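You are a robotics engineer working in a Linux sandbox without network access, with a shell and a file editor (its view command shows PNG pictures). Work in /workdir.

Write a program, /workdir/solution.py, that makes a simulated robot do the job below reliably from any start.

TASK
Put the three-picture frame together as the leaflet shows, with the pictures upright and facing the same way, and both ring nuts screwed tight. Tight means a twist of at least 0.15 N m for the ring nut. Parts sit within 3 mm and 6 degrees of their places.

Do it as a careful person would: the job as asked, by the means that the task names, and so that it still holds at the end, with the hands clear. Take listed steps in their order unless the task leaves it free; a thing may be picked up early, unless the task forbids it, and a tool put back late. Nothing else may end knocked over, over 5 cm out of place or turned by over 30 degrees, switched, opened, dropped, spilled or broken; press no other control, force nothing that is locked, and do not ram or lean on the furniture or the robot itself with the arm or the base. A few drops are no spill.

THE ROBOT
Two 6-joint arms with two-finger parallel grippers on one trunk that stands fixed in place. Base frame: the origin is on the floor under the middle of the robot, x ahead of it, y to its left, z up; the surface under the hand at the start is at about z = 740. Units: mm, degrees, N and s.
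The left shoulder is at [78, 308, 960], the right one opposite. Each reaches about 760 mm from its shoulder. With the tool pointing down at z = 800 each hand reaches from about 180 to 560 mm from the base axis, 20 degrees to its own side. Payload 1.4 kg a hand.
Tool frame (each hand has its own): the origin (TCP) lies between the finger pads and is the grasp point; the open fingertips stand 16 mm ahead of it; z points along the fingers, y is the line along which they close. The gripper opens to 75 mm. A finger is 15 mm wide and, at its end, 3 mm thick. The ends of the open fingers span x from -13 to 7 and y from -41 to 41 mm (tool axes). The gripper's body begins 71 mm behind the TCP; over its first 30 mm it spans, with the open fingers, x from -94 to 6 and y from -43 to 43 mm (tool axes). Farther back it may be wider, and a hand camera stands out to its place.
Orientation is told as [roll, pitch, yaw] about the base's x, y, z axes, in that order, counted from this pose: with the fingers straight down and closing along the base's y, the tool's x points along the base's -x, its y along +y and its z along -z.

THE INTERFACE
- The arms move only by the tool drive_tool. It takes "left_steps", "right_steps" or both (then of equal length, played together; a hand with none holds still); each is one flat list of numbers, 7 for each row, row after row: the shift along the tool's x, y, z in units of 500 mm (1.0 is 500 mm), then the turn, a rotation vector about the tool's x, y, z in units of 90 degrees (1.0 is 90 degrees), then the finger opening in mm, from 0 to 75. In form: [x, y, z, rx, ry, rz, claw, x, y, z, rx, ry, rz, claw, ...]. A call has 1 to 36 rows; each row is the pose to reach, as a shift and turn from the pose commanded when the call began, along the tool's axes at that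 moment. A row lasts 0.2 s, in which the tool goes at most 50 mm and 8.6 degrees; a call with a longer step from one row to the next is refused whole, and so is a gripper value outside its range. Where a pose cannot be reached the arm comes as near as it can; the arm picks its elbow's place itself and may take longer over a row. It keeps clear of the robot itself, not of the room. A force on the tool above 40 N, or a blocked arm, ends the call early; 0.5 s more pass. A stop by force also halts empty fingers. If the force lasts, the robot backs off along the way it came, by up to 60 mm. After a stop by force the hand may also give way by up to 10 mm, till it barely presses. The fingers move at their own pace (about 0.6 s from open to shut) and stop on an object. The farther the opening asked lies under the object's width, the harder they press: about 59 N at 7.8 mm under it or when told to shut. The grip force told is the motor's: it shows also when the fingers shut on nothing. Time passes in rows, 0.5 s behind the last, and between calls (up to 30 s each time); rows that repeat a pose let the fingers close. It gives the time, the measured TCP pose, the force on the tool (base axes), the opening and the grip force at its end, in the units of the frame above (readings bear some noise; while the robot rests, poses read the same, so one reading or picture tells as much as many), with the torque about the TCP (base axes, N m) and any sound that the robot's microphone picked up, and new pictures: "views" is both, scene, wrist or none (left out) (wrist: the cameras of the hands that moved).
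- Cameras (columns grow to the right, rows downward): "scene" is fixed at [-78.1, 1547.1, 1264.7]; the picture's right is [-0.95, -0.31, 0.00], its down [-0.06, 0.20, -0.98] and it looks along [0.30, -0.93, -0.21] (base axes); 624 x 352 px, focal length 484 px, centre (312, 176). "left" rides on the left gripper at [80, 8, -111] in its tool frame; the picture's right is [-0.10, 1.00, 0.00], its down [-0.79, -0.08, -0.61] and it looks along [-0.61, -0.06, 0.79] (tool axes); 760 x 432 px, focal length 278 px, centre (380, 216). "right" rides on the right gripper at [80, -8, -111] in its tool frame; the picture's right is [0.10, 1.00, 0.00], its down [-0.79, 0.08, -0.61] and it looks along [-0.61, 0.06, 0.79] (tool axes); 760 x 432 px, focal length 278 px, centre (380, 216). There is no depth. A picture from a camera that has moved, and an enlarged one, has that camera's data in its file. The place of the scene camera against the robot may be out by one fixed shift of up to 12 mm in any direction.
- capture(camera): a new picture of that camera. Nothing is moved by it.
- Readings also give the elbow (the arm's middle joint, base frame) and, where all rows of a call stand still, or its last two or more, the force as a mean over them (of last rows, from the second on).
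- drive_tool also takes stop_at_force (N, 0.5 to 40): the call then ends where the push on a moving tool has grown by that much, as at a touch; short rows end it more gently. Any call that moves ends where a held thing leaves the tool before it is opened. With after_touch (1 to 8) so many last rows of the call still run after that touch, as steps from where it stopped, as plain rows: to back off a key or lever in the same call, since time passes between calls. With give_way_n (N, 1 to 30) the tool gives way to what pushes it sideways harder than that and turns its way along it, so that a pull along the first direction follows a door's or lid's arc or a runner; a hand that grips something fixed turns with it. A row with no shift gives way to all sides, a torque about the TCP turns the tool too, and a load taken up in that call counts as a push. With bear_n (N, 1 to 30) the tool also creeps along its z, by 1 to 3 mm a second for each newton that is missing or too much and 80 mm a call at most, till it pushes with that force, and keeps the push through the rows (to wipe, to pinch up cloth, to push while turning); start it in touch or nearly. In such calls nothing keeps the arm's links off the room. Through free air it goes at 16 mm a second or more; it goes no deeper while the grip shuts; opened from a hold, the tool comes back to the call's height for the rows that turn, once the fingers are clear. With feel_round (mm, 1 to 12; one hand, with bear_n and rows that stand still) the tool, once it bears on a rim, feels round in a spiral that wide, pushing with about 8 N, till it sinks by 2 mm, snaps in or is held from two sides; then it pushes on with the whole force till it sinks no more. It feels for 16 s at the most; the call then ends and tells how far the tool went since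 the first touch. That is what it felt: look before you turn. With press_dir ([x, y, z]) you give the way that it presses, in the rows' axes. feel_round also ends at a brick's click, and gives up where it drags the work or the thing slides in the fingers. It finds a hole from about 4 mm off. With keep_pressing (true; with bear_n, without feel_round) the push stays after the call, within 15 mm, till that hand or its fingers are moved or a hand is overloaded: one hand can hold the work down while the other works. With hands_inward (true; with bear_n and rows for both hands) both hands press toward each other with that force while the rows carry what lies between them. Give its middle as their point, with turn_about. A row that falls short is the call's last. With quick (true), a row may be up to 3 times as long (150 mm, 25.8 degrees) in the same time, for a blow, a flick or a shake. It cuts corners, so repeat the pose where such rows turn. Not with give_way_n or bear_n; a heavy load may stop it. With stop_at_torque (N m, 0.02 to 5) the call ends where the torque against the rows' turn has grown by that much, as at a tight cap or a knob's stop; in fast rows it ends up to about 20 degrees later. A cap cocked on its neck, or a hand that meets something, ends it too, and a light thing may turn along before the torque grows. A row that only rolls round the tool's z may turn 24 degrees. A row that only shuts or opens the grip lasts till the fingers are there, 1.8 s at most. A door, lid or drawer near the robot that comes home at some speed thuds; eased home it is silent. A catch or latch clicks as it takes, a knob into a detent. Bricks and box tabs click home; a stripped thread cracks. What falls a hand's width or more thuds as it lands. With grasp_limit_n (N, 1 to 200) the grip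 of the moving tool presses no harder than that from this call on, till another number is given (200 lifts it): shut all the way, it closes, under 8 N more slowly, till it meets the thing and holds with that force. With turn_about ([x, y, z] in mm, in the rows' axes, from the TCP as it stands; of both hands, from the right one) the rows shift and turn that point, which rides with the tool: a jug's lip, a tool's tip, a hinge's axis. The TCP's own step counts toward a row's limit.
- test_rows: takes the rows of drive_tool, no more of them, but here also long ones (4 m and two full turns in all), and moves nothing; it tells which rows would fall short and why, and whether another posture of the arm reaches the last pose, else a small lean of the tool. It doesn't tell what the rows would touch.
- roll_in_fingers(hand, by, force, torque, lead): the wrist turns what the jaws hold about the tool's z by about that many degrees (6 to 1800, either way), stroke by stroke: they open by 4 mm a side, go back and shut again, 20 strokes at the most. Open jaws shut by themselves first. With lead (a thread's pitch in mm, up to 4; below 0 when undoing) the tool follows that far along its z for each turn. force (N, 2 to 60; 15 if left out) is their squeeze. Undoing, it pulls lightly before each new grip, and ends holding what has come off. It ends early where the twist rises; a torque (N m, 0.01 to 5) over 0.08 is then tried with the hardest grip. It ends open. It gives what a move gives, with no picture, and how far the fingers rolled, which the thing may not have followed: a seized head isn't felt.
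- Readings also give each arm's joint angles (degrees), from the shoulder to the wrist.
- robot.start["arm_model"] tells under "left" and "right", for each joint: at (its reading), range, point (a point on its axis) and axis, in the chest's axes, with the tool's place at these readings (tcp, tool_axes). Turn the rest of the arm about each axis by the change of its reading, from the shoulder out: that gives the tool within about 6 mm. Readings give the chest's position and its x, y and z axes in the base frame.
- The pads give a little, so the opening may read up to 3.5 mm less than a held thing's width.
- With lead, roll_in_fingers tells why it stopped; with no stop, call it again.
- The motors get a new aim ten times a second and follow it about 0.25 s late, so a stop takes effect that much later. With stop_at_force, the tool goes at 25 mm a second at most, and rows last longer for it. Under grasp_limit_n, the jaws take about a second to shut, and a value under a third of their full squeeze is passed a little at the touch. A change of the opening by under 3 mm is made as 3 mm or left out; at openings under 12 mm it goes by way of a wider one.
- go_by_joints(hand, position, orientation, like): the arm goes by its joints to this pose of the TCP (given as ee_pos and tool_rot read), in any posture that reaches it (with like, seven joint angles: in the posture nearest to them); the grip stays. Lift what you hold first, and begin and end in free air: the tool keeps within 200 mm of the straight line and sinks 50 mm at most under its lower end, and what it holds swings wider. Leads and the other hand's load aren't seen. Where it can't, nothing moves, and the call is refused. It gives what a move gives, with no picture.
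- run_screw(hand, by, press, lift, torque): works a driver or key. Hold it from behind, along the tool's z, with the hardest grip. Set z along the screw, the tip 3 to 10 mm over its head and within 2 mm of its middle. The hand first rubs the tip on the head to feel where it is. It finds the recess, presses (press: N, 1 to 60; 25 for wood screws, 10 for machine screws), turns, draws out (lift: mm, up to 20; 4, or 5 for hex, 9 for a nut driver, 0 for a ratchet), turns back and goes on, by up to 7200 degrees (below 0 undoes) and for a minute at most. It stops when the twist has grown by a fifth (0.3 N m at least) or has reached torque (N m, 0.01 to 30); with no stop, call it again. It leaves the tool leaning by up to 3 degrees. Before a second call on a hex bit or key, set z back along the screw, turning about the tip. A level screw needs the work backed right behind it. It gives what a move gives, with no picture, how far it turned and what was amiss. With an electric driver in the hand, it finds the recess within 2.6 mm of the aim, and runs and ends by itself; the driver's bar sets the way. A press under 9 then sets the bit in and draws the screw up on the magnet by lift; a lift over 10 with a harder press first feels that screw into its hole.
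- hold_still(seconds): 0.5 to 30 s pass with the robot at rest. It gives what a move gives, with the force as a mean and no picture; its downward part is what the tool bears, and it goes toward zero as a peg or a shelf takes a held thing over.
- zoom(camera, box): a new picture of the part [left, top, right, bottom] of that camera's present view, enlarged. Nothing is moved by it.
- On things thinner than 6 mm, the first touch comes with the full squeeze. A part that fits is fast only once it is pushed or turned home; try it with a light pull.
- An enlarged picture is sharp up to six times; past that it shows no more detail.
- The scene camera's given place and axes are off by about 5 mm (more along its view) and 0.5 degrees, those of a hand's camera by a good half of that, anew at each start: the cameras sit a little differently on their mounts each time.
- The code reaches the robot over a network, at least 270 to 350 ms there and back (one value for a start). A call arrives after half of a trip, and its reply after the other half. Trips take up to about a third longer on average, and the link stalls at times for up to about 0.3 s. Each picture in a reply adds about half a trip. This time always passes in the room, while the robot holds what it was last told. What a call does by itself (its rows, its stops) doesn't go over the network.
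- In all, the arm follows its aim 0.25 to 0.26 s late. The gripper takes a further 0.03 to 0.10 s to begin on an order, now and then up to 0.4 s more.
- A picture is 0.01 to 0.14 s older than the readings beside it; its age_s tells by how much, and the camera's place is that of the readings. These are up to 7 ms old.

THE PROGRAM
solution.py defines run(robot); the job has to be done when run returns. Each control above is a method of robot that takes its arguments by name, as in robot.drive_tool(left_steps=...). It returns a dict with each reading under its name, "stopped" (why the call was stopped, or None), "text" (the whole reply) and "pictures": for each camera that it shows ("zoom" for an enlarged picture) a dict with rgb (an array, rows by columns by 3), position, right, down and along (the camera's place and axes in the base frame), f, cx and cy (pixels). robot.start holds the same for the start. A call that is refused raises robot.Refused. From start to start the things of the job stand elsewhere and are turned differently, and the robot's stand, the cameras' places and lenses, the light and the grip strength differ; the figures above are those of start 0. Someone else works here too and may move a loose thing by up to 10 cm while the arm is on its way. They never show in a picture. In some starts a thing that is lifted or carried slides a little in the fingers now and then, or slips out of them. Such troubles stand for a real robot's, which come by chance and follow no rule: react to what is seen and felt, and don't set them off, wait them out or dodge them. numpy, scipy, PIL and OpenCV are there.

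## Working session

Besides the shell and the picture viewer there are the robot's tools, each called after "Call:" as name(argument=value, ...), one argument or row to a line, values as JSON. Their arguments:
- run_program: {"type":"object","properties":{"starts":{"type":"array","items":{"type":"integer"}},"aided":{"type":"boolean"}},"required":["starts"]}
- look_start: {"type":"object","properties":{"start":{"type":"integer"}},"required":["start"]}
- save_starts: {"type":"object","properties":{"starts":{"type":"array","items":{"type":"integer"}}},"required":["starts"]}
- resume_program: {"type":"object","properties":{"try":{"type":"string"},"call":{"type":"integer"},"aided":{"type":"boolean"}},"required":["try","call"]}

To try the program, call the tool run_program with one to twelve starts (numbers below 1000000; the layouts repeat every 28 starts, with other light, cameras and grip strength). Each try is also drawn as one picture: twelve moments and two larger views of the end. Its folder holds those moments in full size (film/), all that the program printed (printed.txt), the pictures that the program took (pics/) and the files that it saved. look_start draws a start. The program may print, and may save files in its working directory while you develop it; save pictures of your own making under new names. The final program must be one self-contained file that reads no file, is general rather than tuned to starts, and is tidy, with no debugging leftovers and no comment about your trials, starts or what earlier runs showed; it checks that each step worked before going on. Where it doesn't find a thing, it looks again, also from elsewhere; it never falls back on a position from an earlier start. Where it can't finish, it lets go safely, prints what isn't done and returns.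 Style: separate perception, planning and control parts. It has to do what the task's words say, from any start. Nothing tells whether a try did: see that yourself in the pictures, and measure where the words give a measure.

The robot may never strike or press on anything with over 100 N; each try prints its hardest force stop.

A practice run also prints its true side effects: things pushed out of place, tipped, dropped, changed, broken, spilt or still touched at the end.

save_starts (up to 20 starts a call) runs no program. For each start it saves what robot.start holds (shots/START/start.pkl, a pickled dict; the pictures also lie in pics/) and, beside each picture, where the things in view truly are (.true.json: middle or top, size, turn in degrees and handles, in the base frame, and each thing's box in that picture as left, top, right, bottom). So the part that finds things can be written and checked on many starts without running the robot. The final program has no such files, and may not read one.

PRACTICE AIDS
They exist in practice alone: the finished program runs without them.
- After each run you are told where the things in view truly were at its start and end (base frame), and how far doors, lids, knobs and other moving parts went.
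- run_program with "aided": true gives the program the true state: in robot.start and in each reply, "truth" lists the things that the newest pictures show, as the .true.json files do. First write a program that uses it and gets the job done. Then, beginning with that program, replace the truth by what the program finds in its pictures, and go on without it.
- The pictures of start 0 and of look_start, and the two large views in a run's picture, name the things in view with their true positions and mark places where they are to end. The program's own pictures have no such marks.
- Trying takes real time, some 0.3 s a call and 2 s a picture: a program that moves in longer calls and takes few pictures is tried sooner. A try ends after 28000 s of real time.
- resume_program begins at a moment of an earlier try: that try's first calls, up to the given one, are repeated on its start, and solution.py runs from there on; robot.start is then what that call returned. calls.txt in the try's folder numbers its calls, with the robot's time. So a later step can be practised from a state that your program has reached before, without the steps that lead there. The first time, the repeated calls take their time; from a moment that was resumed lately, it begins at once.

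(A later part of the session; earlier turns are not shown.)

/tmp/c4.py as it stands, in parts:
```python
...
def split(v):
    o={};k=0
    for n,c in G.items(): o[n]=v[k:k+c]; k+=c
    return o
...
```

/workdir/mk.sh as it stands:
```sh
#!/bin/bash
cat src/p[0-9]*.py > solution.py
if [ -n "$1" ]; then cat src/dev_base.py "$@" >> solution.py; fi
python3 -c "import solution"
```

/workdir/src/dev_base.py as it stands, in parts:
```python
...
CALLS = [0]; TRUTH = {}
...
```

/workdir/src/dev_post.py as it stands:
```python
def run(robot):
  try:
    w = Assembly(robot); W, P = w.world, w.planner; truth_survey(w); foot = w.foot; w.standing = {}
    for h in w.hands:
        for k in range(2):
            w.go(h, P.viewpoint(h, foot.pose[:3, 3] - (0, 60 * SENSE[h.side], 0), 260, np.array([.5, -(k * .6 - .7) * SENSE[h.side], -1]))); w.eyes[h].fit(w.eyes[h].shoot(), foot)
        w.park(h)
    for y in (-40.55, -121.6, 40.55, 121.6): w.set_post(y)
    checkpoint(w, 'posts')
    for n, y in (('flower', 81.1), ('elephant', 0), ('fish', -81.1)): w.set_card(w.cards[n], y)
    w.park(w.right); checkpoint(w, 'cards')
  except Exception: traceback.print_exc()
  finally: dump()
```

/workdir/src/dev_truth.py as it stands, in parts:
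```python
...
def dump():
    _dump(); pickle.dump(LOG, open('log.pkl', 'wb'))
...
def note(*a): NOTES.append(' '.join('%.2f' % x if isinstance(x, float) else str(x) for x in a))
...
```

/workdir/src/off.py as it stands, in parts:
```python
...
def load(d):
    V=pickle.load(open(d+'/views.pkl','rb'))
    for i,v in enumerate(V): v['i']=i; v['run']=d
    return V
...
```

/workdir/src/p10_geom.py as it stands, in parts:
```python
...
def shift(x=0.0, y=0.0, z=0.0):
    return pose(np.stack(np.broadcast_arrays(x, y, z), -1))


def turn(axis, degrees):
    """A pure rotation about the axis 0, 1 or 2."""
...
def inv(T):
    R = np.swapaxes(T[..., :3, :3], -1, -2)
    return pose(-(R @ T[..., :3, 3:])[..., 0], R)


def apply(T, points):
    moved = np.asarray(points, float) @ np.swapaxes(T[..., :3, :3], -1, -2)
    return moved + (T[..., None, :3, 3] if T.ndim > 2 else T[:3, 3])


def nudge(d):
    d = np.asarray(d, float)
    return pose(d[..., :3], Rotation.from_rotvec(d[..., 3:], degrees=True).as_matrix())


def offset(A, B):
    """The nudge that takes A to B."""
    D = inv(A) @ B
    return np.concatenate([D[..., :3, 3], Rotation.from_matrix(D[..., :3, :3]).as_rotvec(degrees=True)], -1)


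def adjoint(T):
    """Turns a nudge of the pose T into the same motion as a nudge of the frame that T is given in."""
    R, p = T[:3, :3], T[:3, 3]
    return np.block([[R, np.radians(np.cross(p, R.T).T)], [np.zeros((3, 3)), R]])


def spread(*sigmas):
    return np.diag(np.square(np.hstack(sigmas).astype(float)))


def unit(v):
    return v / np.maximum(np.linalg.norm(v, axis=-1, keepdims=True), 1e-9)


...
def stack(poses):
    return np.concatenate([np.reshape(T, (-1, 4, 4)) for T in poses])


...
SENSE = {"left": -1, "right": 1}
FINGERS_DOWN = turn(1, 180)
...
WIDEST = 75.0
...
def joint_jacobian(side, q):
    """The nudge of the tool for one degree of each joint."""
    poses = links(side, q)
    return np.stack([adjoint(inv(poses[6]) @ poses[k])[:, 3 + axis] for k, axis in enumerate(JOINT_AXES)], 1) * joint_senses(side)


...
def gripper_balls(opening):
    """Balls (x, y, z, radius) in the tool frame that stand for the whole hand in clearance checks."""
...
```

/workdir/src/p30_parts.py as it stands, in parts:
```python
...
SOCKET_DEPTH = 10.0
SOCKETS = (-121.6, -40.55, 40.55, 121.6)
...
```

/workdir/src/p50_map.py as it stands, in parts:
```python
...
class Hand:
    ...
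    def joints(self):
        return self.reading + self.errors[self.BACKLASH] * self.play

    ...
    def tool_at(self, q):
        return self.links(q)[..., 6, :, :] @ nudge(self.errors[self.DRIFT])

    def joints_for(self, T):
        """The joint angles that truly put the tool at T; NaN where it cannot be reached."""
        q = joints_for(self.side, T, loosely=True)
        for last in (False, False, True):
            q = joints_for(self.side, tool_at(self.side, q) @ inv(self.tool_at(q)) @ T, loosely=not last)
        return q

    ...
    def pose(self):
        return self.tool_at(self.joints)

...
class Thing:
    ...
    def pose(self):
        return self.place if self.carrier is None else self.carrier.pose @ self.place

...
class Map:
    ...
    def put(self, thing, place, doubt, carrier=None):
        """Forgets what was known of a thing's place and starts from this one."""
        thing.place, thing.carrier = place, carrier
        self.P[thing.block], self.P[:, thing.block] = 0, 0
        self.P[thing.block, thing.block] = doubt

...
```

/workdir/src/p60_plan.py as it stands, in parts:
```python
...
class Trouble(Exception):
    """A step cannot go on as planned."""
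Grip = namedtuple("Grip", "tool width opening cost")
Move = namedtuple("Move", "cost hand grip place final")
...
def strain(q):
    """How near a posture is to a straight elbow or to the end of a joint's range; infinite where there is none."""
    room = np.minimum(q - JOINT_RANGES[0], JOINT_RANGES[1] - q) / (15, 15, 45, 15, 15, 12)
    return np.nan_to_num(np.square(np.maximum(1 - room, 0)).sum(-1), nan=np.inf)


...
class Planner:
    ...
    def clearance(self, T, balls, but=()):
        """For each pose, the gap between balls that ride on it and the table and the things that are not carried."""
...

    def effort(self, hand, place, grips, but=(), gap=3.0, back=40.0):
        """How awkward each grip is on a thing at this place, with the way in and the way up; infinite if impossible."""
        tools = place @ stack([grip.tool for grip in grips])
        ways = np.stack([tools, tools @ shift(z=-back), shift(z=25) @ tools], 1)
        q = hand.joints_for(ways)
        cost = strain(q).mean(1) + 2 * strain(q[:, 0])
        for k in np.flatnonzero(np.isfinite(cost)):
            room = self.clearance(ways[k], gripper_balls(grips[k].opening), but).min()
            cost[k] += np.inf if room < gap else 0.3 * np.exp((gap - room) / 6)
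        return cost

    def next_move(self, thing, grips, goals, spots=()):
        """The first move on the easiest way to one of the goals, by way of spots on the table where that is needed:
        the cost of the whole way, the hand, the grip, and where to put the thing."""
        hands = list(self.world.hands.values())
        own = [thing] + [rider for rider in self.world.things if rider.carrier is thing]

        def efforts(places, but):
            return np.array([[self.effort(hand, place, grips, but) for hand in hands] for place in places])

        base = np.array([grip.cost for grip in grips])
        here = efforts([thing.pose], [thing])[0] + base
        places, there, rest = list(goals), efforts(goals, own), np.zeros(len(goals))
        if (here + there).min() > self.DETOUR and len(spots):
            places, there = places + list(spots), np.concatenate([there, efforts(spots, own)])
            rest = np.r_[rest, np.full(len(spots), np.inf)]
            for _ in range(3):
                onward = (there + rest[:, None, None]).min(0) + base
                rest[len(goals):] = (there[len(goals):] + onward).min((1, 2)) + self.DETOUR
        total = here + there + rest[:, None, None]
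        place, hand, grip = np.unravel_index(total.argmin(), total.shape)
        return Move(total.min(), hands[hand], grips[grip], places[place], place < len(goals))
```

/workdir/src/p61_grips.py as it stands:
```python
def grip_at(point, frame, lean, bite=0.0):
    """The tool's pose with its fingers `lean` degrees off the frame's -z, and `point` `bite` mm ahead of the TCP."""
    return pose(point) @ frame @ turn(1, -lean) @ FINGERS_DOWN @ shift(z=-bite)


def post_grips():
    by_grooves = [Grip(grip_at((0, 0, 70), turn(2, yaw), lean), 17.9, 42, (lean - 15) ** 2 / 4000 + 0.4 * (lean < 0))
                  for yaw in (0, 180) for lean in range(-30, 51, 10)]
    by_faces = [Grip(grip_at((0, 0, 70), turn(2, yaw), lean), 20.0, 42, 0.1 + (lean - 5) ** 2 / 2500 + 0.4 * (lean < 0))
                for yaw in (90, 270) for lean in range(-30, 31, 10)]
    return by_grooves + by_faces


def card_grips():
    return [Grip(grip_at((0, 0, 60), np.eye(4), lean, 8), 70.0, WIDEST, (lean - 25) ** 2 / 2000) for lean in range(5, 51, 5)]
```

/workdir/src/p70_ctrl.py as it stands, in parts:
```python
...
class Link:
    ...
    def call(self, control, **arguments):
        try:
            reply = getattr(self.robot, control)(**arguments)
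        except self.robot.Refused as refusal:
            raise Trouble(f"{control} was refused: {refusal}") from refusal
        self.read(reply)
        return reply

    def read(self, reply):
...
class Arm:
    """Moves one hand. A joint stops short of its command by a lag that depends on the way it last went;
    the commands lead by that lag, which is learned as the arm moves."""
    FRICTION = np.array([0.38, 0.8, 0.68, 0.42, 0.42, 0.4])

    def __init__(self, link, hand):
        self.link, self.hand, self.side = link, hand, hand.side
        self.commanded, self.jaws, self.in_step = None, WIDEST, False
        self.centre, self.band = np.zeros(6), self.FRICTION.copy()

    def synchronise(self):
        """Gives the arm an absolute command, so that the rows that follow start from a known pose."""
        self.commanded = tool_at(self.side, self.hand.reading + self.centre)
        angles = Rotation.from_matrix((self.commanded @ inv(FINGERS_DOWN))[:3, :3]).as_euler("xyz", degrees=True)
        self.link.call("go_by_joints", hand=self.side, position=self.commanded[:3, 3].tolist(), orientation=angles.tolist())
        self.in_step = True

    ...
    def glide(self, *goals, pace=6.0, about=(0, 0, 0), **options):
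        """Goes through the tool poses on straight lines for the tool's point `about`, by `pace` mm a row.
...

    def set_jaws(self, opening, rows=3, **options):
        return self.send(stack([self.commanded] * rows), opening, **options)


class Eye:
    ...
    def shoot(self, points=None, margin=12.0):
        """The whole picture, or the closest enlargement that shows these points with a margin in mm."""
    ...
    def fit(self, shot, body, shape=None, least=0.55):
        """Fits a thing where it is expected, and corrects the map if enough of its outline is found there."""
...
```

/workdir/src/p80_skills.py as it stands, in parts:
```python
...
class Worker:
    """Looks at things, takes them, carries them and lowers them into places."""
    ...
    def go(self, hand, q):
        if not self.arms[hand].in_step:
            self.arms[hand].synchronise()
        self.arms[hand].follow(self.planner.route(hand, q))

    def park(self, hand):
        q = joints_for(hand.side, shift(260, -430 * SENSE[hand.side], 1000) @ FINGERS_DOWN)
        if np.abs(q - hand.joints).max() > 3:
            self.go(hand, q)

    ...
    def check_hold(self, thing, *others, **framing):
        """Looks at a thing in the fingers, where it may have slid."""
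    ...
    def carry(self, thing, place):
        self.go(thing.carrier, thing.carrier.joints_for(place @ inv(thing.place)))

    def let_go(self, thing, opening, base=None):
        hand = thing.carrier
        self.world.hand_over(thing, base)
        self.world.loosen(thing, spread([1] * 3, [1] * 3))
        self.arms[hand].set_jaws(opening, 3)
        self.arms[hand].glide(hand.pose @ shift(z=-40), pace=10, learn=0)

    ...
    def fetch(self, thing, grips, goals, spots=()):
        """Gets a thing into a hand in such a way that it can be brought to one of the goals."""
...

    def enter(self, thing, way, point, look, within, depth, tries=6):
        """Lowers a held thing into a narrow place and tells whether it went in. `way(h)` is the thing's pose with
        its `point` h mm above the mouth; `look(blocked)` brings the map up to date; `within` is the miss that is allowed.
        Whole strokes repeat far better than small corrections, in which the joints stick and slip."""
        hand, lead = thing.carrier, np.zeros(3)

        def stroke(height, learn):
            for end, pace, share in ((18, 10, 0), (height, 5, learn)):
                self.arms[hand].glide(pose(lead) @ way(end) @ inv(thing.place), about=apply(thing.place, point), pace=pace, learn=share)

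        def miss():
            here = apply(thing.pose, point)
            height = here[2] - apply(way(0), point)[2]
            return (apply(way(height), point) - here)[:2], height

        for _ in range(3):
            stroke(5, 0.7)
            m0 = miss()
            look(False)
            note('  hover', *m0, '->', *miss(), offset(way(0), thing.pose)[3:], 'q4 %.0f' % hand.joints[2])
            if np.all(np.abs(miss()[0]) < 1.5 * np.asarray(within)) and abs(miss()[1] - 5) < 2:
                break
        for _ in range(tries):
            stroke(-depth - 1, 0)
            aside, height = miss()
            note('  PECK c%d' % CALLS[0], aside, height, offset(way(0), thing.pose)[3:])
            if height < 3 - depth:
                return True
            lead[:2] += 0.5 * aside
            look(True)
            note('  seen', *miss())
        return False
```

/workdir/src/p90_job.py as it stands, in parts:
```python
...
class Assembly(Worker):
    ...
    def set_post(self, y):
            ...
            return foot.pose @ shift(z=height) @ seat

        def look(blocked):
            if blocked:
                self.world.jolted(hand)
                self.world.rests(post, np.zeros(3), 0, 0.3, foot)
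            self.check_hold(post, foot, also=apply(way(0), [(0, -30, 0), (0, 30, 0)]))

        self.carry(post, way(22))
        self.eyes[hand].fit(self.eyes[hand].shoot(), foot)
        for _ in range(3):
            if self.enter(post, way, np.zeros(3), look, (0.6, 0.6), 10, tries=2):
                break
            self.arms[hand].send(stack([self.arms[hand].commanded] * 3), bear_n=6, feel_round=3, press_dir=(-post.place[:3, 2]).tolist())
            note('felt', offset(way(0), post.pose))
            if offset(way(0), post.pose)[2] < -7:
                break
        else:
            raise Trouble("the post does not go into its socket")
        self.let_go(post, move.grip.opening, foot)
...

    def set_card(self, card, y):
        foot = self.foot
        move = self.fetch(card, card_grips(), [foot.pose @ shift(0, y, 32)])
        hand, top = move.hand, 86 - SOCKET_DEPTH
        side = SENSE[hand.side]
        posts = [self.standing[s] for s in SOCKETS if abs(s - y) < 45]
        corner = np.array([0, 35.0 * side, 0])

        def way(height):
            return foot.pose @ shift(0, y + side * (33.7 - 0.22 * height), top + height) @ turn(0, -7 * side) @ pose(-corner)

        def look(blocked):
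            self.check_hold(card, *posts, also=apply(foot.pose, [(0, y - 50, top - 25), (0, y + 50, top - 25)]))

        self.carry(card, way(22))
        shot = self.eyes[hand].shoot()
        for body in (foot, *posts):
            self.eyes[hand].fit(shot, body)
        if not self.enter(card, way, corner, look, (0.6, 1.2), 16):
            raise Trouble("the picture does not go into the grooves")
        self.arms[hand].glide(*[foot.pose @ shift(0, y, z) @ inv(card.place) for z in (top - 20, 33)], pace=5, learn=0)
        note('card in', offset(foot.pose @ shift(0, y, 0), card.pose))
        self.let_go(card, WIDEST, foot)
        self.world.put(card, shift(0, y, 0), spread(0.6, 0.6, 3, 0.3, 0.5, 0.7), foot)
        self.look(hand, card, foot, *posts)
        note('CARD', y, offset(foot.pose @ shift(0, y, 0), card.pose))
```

View /workdir/view/a.png

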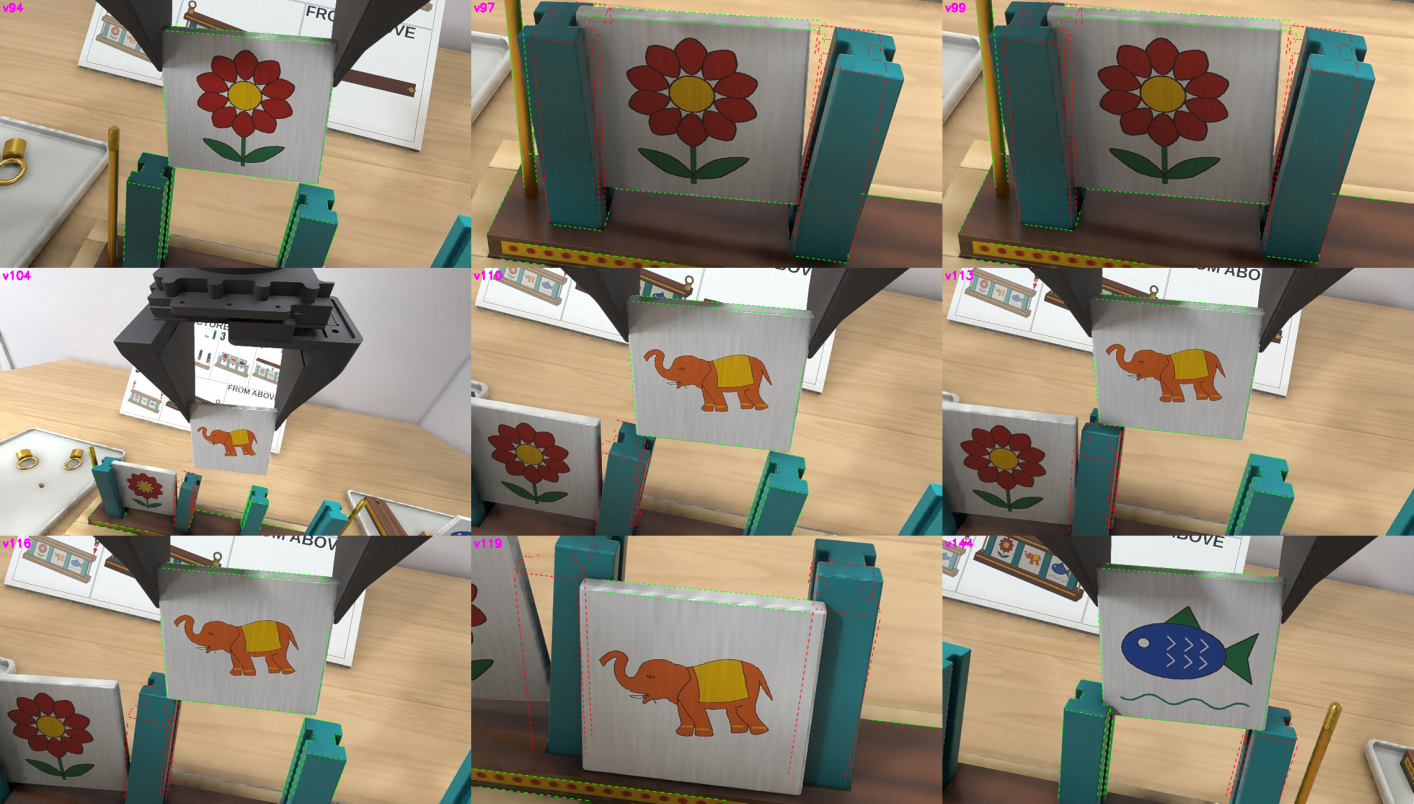

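```bash
cd /workdir; cat > src/dev_j.py <<'E'
def run(robot):
  try:
    w = Worker(robot); h = w.right; arm = w.arms[h]; arm.synchronise(); w.park(w.left); send = arm.send; rng = np.random.default_rng(0)
    def by_joints(poses, **k):
        T = poses[-1]; a = Rotation.from_matrix((T @ inv(FINGERS_DOWN))[:3, :3]).as_euler('xyz', degrees=True); arm.commanded = T
        return w.link.call('go_by_joints', hand='right', position=T[:3, 3].tolist(), orientation=a.tolist(), like=np.insert(joints_for('right', T), 2, 0).tolist())
    for T0 in (shift(515, -9, 837) @ turn(2, 90) @ turn(1, -30) @ FINGERS_DOWN, shift(490, -50, 915) @ turn(1, -35) @ FINGERS_DOWN):
        T0 = shift(x=0) @ T0; w.go(h, joints_for('right', T0)); tip = apply(inv(T0), T0[:3, 3] - (0, 0, 60))
        for mode in ('rows', 'joints'):
            arm.send = send if mode == 'rows' else by_joints; E = []
            for k in range(10):
                T = shift(*rng.normal(0, .4, 3)) @ T0
                arm.glide(shift(z=15) @ T, pace=10, about=tip, learn=0); arm.glide(T, pace=5, about=tip, learn=.6 if k < 2 else .3)
                E.append(np.r_[apply(h.pose, tip) - apply(T, tip), offset(T, h.pose)[3:]])
            E = np.array(E); note(mode, 'q4 %.0f' % h.joints[2], 'rms', np.sqrt(np.mean(E[2:] ** 2, 0))); note(E[:, :3].T)
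        arm.send = send
  except Exception: traceback.print_exc()
  finally: dump()
E
./mk.sh src/dev_truth.py src/dev_j.py
cat > t.py <<'E'
exec(open('src/off.py').read().split("if __name__")[0])
L={e['call']:e for e in pickle.load(open('runs/016_start4/log.pkl','rb'))}
for c in (250,253,282,285,288):
    e=L[c]; T=tool_at('right',e['q']); tip=apply(inv(T),T[:3,3]-(0,0,66))
    J=T[:3,:3]@(adjoint(inv(pose(tip)))@joint_jacobian('right',e['q']))[:3]
    print(c,'lag',joints_for('right',e['cmd'])-e['q'],'F',e['F'],e['M'],[ (lambda C:C[:,2]/C[2,2])(J@np.diag(1/np.array([80,80,80,k,10,10]))@J.T) for k in (10,20,40)])
    R=T[:3,:3]; print('    tau',np.degrees(joint_jacobian('right',e['q']).T@np.r_[R.T@e['F']/1000, np.radians(R.T@e['M'])]))
E
python3 t.py
```

```text
250 lag [ 0.18  1.54  1.73  0.68 -0.28  0.19] F [2.0, 1.0, 7.2] [0.13, 0.15, 0.0] [array([0.81, 0.25, 1.  ]), array([0.64, 0.16, 1.  ]), array([0.55, 0.11, 1.  ])]
    tau [ 0.08 -3.45 -2.81 -0.96 -0.01  0.09]
253 lag [ 0.27  1.62  1.92  0.46 -0.76  0.43] F [2.5, 0.2, 7.9] [0.09, 0.12, 0.09] [array([0.83, 0.25, 1.  ]), array([0.65, 0.16, 1.  ]), array([0.56, 0.11, 1.  ])]
    tau [-0.28 -3.73 -3.08 -1.04  0.17 -0.05]
282 lag [ 0.15  1.29  1.05  0.13 -0.59  0.28] F [1.2, 0.2, 4.1] [-0.12, 0.11, 0.01] [array([0.96, 0.16, 1.  ]), array([0.76, 0.09, 1.  ]), array([0.65, 0.05, 1.  ])]
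    tau [-0.02 -1.75 -1.6  -0.52  0.17 -0.09]
285 lag [ 0.09  1.2   1.13  0.46 -0.84  0.43] F [2.9, 0.8, 4.8] [-0.14, 0.14, 0.01] [array([0.96, 0.16, 1.  ]), array([0.77, 0.09, 1.  ]), array([0.65, 0.05, 1.  ])]
    tau [ 0.08 -2.09 -2.31 -0.95  0.15 -0.08]
288 lag [ 0.16  1.31  0.93  0.29 -0.35  0.3 ] F [1.1, 0.2, 4.5] [-0.08, 0.1, 0.01] [array([0.97, 0.16, 1.  ]), array([0.77, 0.09, 1.  ]), array([0.66, 0.05, 1.  ])]
    tau [-0.01 -1.93 -1.72 -0.56  0.15 -0.07]
```

Call:
run_program(
  starts=[18],
  aided=true,
)

```text
start 18: the program ran to its end; ended at 125 s after 85 calls; force stops 0; side effects: none; picture: runs/017_start18/film.png
truly, at the start (base frame, mm): grooved post middle [329.0, 283.0, 788.0], turned -94.0 degrees; grooved post middle [323.0, 193.0, 788.0], turned -94.0 degrees; grooved post middle [399.0, 278.0, 788.0], turned -94.0 degrees; grooved post middle [393.0, 188.0, 788.0], turned -94.0 degrees; small flower picture middle [442.0, -442.0, 780.0], turned -87.0 degrees; small elephant picture middle [342.0, -447.0, 780.0], turned -87.0 degrees; small fish picture middle [542.0, -437.0, 780.0], turned -87.0 degrees; head rail middle [437.0, -344.0, 753.0], turned 3.0 degrees; ring nut middle [531.0, 192.0, 751.0], turned -121.0 degrees; ring nut middle [560.0, 275.0, 751.0], turned 39.0 degrees; foot rail middle [465.0, -80.0, 815.0], turned -90.0 degrees; frame holder middle [465.0, -80.0, 753.0], turned -90.0 degrees; frame post tray middle [426.0, 226.0, 748.0], turned -94.0 degrees; small picture tray middle [440.0, -406.0, 749.0], turned -87.0 degrees
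truly, at the end (base frame, mm): grooved post middle [329.0, 283.0, 788.0], turned -94.0 degrees; grooved post middle [323.0, 193.0, 788.0], turned -94.0 degrees; grooved post middle [399.0, 278.0, 788.0], turned -94.0 degrees; grooved post middle [393.0, 188.0, 788.0], turned -94.0 degrees; small flower picture middle [442.0, -442.0, 780.0], turned -87.0 degrees; small elephant picture middle [342.0, -447.0, 780.0], turned -87.0 degrees; small fish picture middle [542.0, -437.0, 780.0], turned -87.0 degrees; head rail middle [437.0, -344.0, 753.0], turned 3.0 degrees; ring nut middle [531.0, 192.0, 751.0], turned -121.0 degrees; ring nut middle [560.0, 275.0, 751.0], turned 39.0 degrees; foot rail middle [465.0, -80.0, 815.0], turned -90.0 degrees; frame holder middle [465.0, -80.0, 753.0], turned -90.0 degrees; picture frame leaflet middle [775.0, -68.0, 873.0], turned -86.0 degrees; frame post tray middle [426.0, 226.0, 748.0], turned -94.0 degrees; small picture tray middle [440.0, -406.0, 749.0], turned -87.0 degrees
```

```bash
cd /workdir; cat runs/017_start18/notes.txt
```

```text
rows q4 49 rms [0.89 0.77 1.72 0.17 0.18 0.10]
[[-1.21 -0.14 -1.21 0.50 -1.14 0.62 -0.58 0.35 1.45 -0.57]
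 [-1.14 -0.12 -1.04 -0.15 -1.40 0.05 -0.22 0.94 0.89 -0.06]
 [-1.72 -1.01 -3.40 1.37 -1.25 0.29 -0.59 1.86 1.97 0.88]]
joints q4 50 rms [1.27 0.76 2.79 0.24 0.17 0.15]
[[-0.12 -1.78 -0.87 0.77 1.80 -1.18 1.08 1.99 -1.11 -0.78]
 [0.01 -0.67 -0.25 1.14 0.89 -0.90 0.57 0.83 -0.75 -0.14]
 [-1.18 -3.94 0.70 2.16 4.01 -2.97 1.62 4.53 -2.85 -1.05]]
rows q4 81 rms [0.27 0.36 1.65 0.16 0.10 0.06]
[[0.21 0.58 0.16 0.09 0.01 -0.16 -0.13 0.38 0.42 -0.42]
 [0.44 0.15 -0.01 0.10 0.51 -0.02 -0.13 0.62 0.55 0.30]
 [2.08 0.08 3.22 2.76 -0.33 -0.15 1.58 0.43 0.57 0.73]]
joints q4 81 rms [0.65 0.52 2.22 0.17 0.15 0.09]
[[1.26 0.96 0.51 0.26 0.31 -1.02 0.09 1.11 0.28 0.75]
 [0.98 0.90 0.69 -0.18 0.59 -0.65 -0.08 0.67 0.50 0.41]
 [3.70 2.10 2.09 -0.51 1.72 -1.26 1.69 3.63 2.36 2.92]]
```

```bash
cd /workdir; python3 - <<'E'
p='src/p60_plan.py'; s=open(p).read()
a=s.index('    def effort('); b=s.index('    def next_move')
s=s[:a]+'''    def effort(self, hand, places, grips, but=(), gap=3.0):
        """How awkward each grip is on a thing at these places (the first is where it is taken or let go), with the
        hand's way in and way up; infinite where it is impossible."""
        tools = stack([places])[None] @ stack([grip.tool for grip in grips])[:, None]
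        ways = np.concatenate([tools, tools[:, :1] @ shift(z=-45), shift(z=25) @ tools[:, -1:]], 1)
        strains = strain(hand.joints_for(ways))
        cost = strains.mean(1) + 3 * strains[:, :-2].max(1)
        for k in np.flatnonzero(np.isfinite(cost)):
            room = self.clearance(ways[k], gripper_balls(grips[k].opening), but).min()
            cost[k] += np.inf if room < gap else 0.2 * np.exp((gap - room) / 5)
        return cost

'''+s[b:]
s=s.replace("return Move(total.min(), hands[hand], grips[grip], places[place], place < len(goals))","return Move(total.min(), hands[hand], grips[grip], stack([places[place]])[0], place < len(goals))")
open(p,'w').write(s)

p='src/p70_ctrl.py'; s=open(p).read()
s=s.replace('''    def set_jaws(''','''    def slant(self, about):
        """The way, for 1 mm of height, in which the tool's point `about` gives under a push from below. Most of a
        stroke's scatter lies along it, and a stroke along it presses straight down on what it meets."""
        J = self.hand.pose[:3, :3] @ (adjoint(inv(pose(about))) @ joint_jacobian(self.side, self.hand.joints))[:3]
        give = J @ (J[2] / self.STIFFNESS)
        return give / give[2]

    def set_jaws(''')
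s=s.replace('''0.42, 0.42, 0.4])
''','''0.42, 0.42, 0.4])
    STIFFNESS = np.array([80.0, 80.0, 80.0, 40.0, 10.0, 10.0])
''')
open(p,'w').write(s)

p='src/p61_grips.py'; s=open(p).read()
s=s.replace("for yaw in (90, 270) for lean in range(-30, 31, 10)]","for yaw in (90, 270) for lean in range(-30, 51, 10)]")
s=s.rstrip()+'''


def head_grips():
    return [Grip(grip_at((0, 0, 8), turn(2, yaw) @ shift(x=along), lean, 11.5 - lean / 12), 34.0, 56, (lean - 20) ** 2 / 3000 + (along / 130) ** 2)
            for yaw in (90, 270) for along in (0, -35, -70) for lean in range(0, 41, 10)]


'''
open(p,'w').write(s)

p='src/p80_skills.py'; s=open(p).read()
a=s.index('    def enter(')
s=s[:a]+'''    def enter(self, thing, way, point, look, within, depth, tries=6):
        """Lowers a held thing `depth` mm into a narrow place and tells whether it went in. `way(h)` is the thing's
        pose with its `point` h mm above the mouth; `look(blocked)` brings the map up to date; `within` is the miss
        that is allowed, in mm and degrees. Whole strokes are used: in small corrections the joints stick and slip."""
        hand, lead = thing.carrier, np.zeros(3)
        arm = self.arms[hand]
        slant = arm.slant(apply(thing.place, point)) * (1, 1, 0)

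        def line(height):
            return pose(slant * max(height, -5)) @ way(height)

        def move(*places, **options):
            arm.glide(*[pose(lead) @ place @ inv(thing.place) for place in places], about=apply(thing.place, point), **options)

        def miss():
            height = apply(thing.pose, point)[2] - apply(way(0), point)[2]
            return (apply(line(height), point) - apply(thing.pose, point))[:2], height, offset(line(height), thing.pose)[3:]

        def draw_back():
            askew = miss()[2]
            if np.linalg.norm(askew) > within[1] and miss()[1] > 0:
                move(line(22) @ pose(point) @ nudge(np.r_[0, 0, 0, 2.0 * unit(askew)]) @ pose(-point), pace=10, learn=0)
                move(line(20), pace=10, learn=0.3)
            else:
                move(line(20), pace=10, learn=0)

        for rehearsal in range(4):
            if rehearsal:
                draw_back()
            move(line(7), pace=5, learn=0.5)
            m0 = miss()
            look(False)
            aside, height, askew = miss()
            note('  hover', *m0[:2], '->', *miss(), 'q4 %.0f' % hand.joints[2], slant[:2])
            if np.linalg.norm(aside) < 2 * within[0] and np.linalg.norm(askew) < within[1]:
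                break
        for _ in range(tries):
            draw_back()
            move(line(-5), line(-depth - 3), pace=5, learn=0)
            aside, height, _ = miss()
            note('  PECK c%d' % CALLS[0], *miss())
            if height < -depth:
                return True
            if height > -4:
                lead[:2] += 0.4 * np.clip(aside, -within[0], within[0])
            look(height > -4)
            note('  seen', *miss())
            if miss()[1] < -depth:
                return True
            lead[2] -= 1.5 * (miss()[1] < -4)
        return False


'''
open(p,'w').write(s)

p='src/p90_job.py'; s=open(p).read()
s=s.replace("look, (0.6, 0.6), 10, tries=2)","look, (0.6, 0.9), 6.5, tries=3)").replace("self.carry(post, way(22))","self.carry(post, way(24))")
a=s.index('    def set_card')
s=s[:a]+'''    def sway(self, post):
        """Posts stand loosely in their sockets; one that is touched may lean."""
        upright = next(shift(0, y, -SOCKET_DEPTH) for y, other in self.standing.items() if other is post)
        self.world.put(post, upright @ turn(2, 0 if post.place[0, 0] > 0 else 180), spread(0.25, 0.25, 0.1, 2.5, 2.5, 1.0), self.foot)

    def set_card(self, card, y):
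        foot, top = self.foot, 86 - SOCKET_DEPTH
        posts = [self.standing[s] for s in SOCKETS if abs(s - y) < 45]
        move = self.fetch(card, card_grips(), [foot.pose @ stack([shift(0, y, 32), shift(0, y, top) @ turn(1, -14)])])
        hand, side = move.hand, -SENSE[move.hand.side]
        corner = np.array([-2.5, 35.0 * side, 0])

        def way(height):
            mouth = np.mean([apply(inv(foot.pose) @ post.pose, (0, 0, 86)) for post in posts], 0) if height > 99 else (0, y, top)
            return foot.pose @ pose(mouth) @ shift(-2.0, side * (34.2 - 0.2 * np.clip(height, -5, 0)), height) @ turn(1, -14) @ turn(0, -3 * side) @ pose(-corner)

        def look(blocked):
            if blocked:
                for post in posts:
                    self.sway(post)
            self.check_hold(card, *posts, also=apply(foot.pose, [(0, y - 50, top - 25), (0, y + 50, top - 25)]))

        def in_grooves():
            look(True)
            gaps = []
            for post in posts:
                edge = apply(inv(post.pose) @ card.pose, [(0, 35 * np.sign(post.place[1, 3] - y), z) for z in (0, 70)])
                gaps.append(edge[0] + (edge[1] - edge[0]) * (86 - edge[0, 2]) / (edge[1, 2] - edge[0, 2]))
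            note('  grooves', *gaps, *[offset(foot.pose, p.pose @ turn(2, 0 if p.place[0, 0] > 0 else 180))[3:5] for p in posts])
            return np.all(np.abs(gaps)[:, :2] < (2.5, 7.8))

        self.carry(card, shift(z=30) @ foot.pose @ shift(0, y, top))
        shot = self.eyes[hand].shoot()
        for body in (foot, *posts):
            self.eyes[hand].fit(shot, body)
        for _ in range(4):
            self.arms[hand].glide(way(22) @ inv(card.place), about=apply(card.place, corner), pace=8)
            if self.enter(card, way, corner, look, (0.6, 0.7), 8, tries=3):
                in_grooves()
                self.arms[hand].glide(foot.pose @ shift(0, y, top - 20) @ inv(card.place), about=apply(card.place, corner), pace=4, learn=0)
                if in_grooves():
                    break
            self.arms[hand].glide(shift(z=35) @ hand.pose, pace=6, learn=0)
        else:
            raise Trouble("the picture does not go into the grooves")
        self.arms[hand].glide(foot.pose @ shift(0, y, 33) @ inv(card.place), pace=5, learn=0)
        note('card in', offset(foot.pose @ shift(0, y, 0), card.pose))
        self.let_go(card, WIDEST, foot)
        self.world.put(card, shift(0, y, 0), spread(0.6, 0.6, 3, 0.3, 0.5, 0.7), foot)
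        for post in posts:
            self.sway(post)
        self.look(hand, card, foot, *posts)
        note('CARD', y, offset(foot.pose @ shift(0, y, 0), card.pose), *[offset(foot.pose, p.pose @ turn(2, 0 if p.place[0, 0] > 0 else 180))[3:5] for p in posts])


'''
open(p,'w').write(s)
p='src/dev_post.py'; s=open(p).read()
s=s.replace("(('flower', 81.1), ('elephant', 0), ('fish', -81.1))","(('elephant', 0), ('flower', 81.1), ('fish', -81.1))")
s=s.replace("  except Exception","""    m = w.fetch(w.head, head_grips(), [foot.pose @ stack([shift(z=70), shift(z=100)]) @ turn(2, a) for a in (0, 180)]); h = m.hand
    for T in (shift(380, -150, 1080) @ turn(2, 90) @ turn(1, -l) @ turn(2, r) for l in (90, 80, 70) for r in (90, -90, 60, -60, 0)):
        q = h.joints_for(T @ inv(w.head.place))
        if np.isfinite(q).all():
            w.go(h, q); sc = robot.start['pictures']['scene']; d = w.head.pose[:3, 3] - sc['position']; u = sc['f'] * np.array([d @ sc['right'], d @ sc['down']]) / (d @ sc['along']) + (sc['cx'], sc['cy'])
            robot.zoom(camera='scene', box=np.r_[u - (78, 44), u + (78, 44)].tolist()); break
  except Exception""")
open(p,'w').write(s)
E
./mk.sh src/dev_truth.py src/dev_post.py
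```

```text
(no output)
```

Call:
run_program(
  starts=[10,4],
  aided=true,
)

```text
start 10: the program ran to its end; ended at 294 s after 141 calls; force stops 0; side effects: tf post3 is still touched; picture: runs/018_start10/film.png
truly, at the start (base frame, mm): grooved post middle [351.0, 401.0, 788.0], turned -89.0 degrees; grooved post middle [352.0, 311.0, 788.0], turned -89.0 degrees; grooved post middle [421.0, 402.0, 788.0], turned -89.0 degrees; grooved post middle [422.0, 312.0, 788.0], turned -89.0 degrees; small flower picture middle [438.0, -348.0, 780.0], turned -87.0 degrees; small elephant picture middle [338.0, -352.0, 780.0], turned -87.0 degrees; small fish picture middle [538.0, -343.0, 780.0], turned -87.0 degrees; head rail middle [434.0, -250.0, 753.0], turned 3.0 degrees; ring nut middle [562.0, 218.0, 746.0], turned -179.0 degrees; ring nut middle [539.0, 367.0, 751.0], turned -123.0 degrees; foot rail middle [465.0, 20.0, 815.0], turned -90.0 degrees; frame holder middle [465.0, 20.0, 753.0], turned -90.0 degrees; frame post tray middle [452.0, 353.0, 748.0], turned -89.0 degrees; small picture tray middle [437.0, -312.0, 749.0], turned -87.0 degrees
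truly, at the end (base frame, mm): grooved post middle [351.0, 401.0, 788.0], turned -89.0 degrees; grooved post middle [352.0, 311.0, 788.0], turned -89.0 degrees; grooved post middle [471.0, -104.0, 820.0], turned 90.0 degrees; grooved post middle [465.0, -20.0, 810.0], turned -92.0 degrees; small flower picture middle [438.0, -348.0, 780.0], turned -87.0 degrees; small elephant picture middle [338.0, -352.0, 780.0], turned -87.0 degrees; small fish picture middle [538.0, -343.0, 780.0], turned -87.0 degrees; head rail middle [434.0, -250.0, 753.0], turned 3.0 degrees; ring nut middle [562.0, 218.0, 746.0], turned -179.0 degrees; ring nut middle [539.0, 367.0, 751.0], turned -123.0 degrees; foot rail middle [465.0, 20.0, 815.0], turned -90.0 degrees; frame holder middle [465.0, 20.0, 753.0], turned -90.0 degrees; small picture tray middle [437.0, -312.0, 749.0], turned -87.0 degrees; frame post tray middle [452.0, 353.0, 748.0], turned -89.0 degrees; picture frame leaflet middle [747.0, 124.0, 873.0], turned -90.0 degrees
Traceback (most recent call last):
  File "solution.py", line 1474, in run
    for y in (-40.55, -121.6, 40.55, 121.6): w.set_post(y)
                                             ~~~~~~~~~~^^^
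  File "solution.py", line 1321, in set_post
    raise Trouble("the post does not go into its socket")
<run_path>.Trouble: the post does not go into its socket

start 4: the program ran to its end; ended at 702 s after 376 calls; force stops 0; side effects: tf fish is still touched; picture: runs/018_start4/film.png
truly, at the start (base frame, mm): grooved post middle [377.0, 236.0, 788.0], turned -94.0 degrees; grooved post middle [371.0, 146.0, 788.0], turned -94.0 degrees; grooved post middle [447.0, 231.0, 788.0], turned -94.0 degrees; grooved post middle [441.0, 141.0, 788.0], turned -94.0 degrees; small flower picture middle [471.0, -499.0, 780.0], turned -94.0 degrees; small elephant picture middle [371.0, -492.0, 780.0], turned -94.0 degrees; small fish picture middle [571.0, -505.0, 780.0], turned -94.0 degrees; head rail middle [478.0, -401.0, 753.0], turned -4.0 degrees; ring nut middle [589.0, 131.0, 751.0], turned -65.0 degrees; ring nut middle [572.0, 195.0, 751.0], turned -30.0 degrees; foot rail middle [515.0, -130.0, 815.0], turned -90.0 degrees; frame holder middle [515.0, -130.0, 753.0], turned -90.0 degrees; small picture tray middle [474.0, -463.0, 749.0], turned -94.0 degrees; frame post tray middle [473.0, 179.0, 748.0], turned -94.0 degrees
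truly, at the end (base frame, mm): grooved post middle [515.0, -8.0, 810.0], turned -90.0 degrees; grooved post middle [515.0, -170.0, 810.0], turned -90.0 degrees; grooved post middle [515.0, -88.0, 810.0], turned -90.0 degrees; grooved post middle [515.0, -251.0, 810.0], turned 90.0 degrees; small flower picture middle [515.0, -48.0, 812.0], turned -90.0 degrees; small elephant picture middle [515.0, -129.0, 812.0], turned -90.0 degrees; small fish picture middle [510.0, -212.0, 925.0], turned -89.0 degrees; head rail middle [478.0, -401.0, 753.0], turned -4.0 degrees; ring nut middle [589.0, 131.0, 751.0], turned -65.0 degrees; ring nut middle [572.0, 195.0, 751.0], turned -30.0 degrees; foot rail middle [515.0, -129.0, 815.0], turned -90.0 degrees; frame holder middle [515.0, -130.0, 753.0], turned -90.0 degrees; small picture tray middle [474.0, -463.0, 749.0], turned -94.0 degrees; picture frame leaflet middle [832.0, -46.0, 873.0], turned -95.0 degrees; frame post tray middle [473.0, 179.0, 748.0], turned -94.0 degrees
Traceback (most recent call last):
  File "solution.py", line 1476, in run
    for n, y in (('elephant', 0), ('flower', 81.1), ('fish', -81.1)): w.set_card(w.cards[n], y)
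                                                                      ~~~~~~~~~~^^^^^^^^^^^^^^^
  File "solution.py", line 1372, in set_card
    raise Trouble("the picture does not go into the grooves")
<run_path>.Trouble: the picture does not go into the grooves
```

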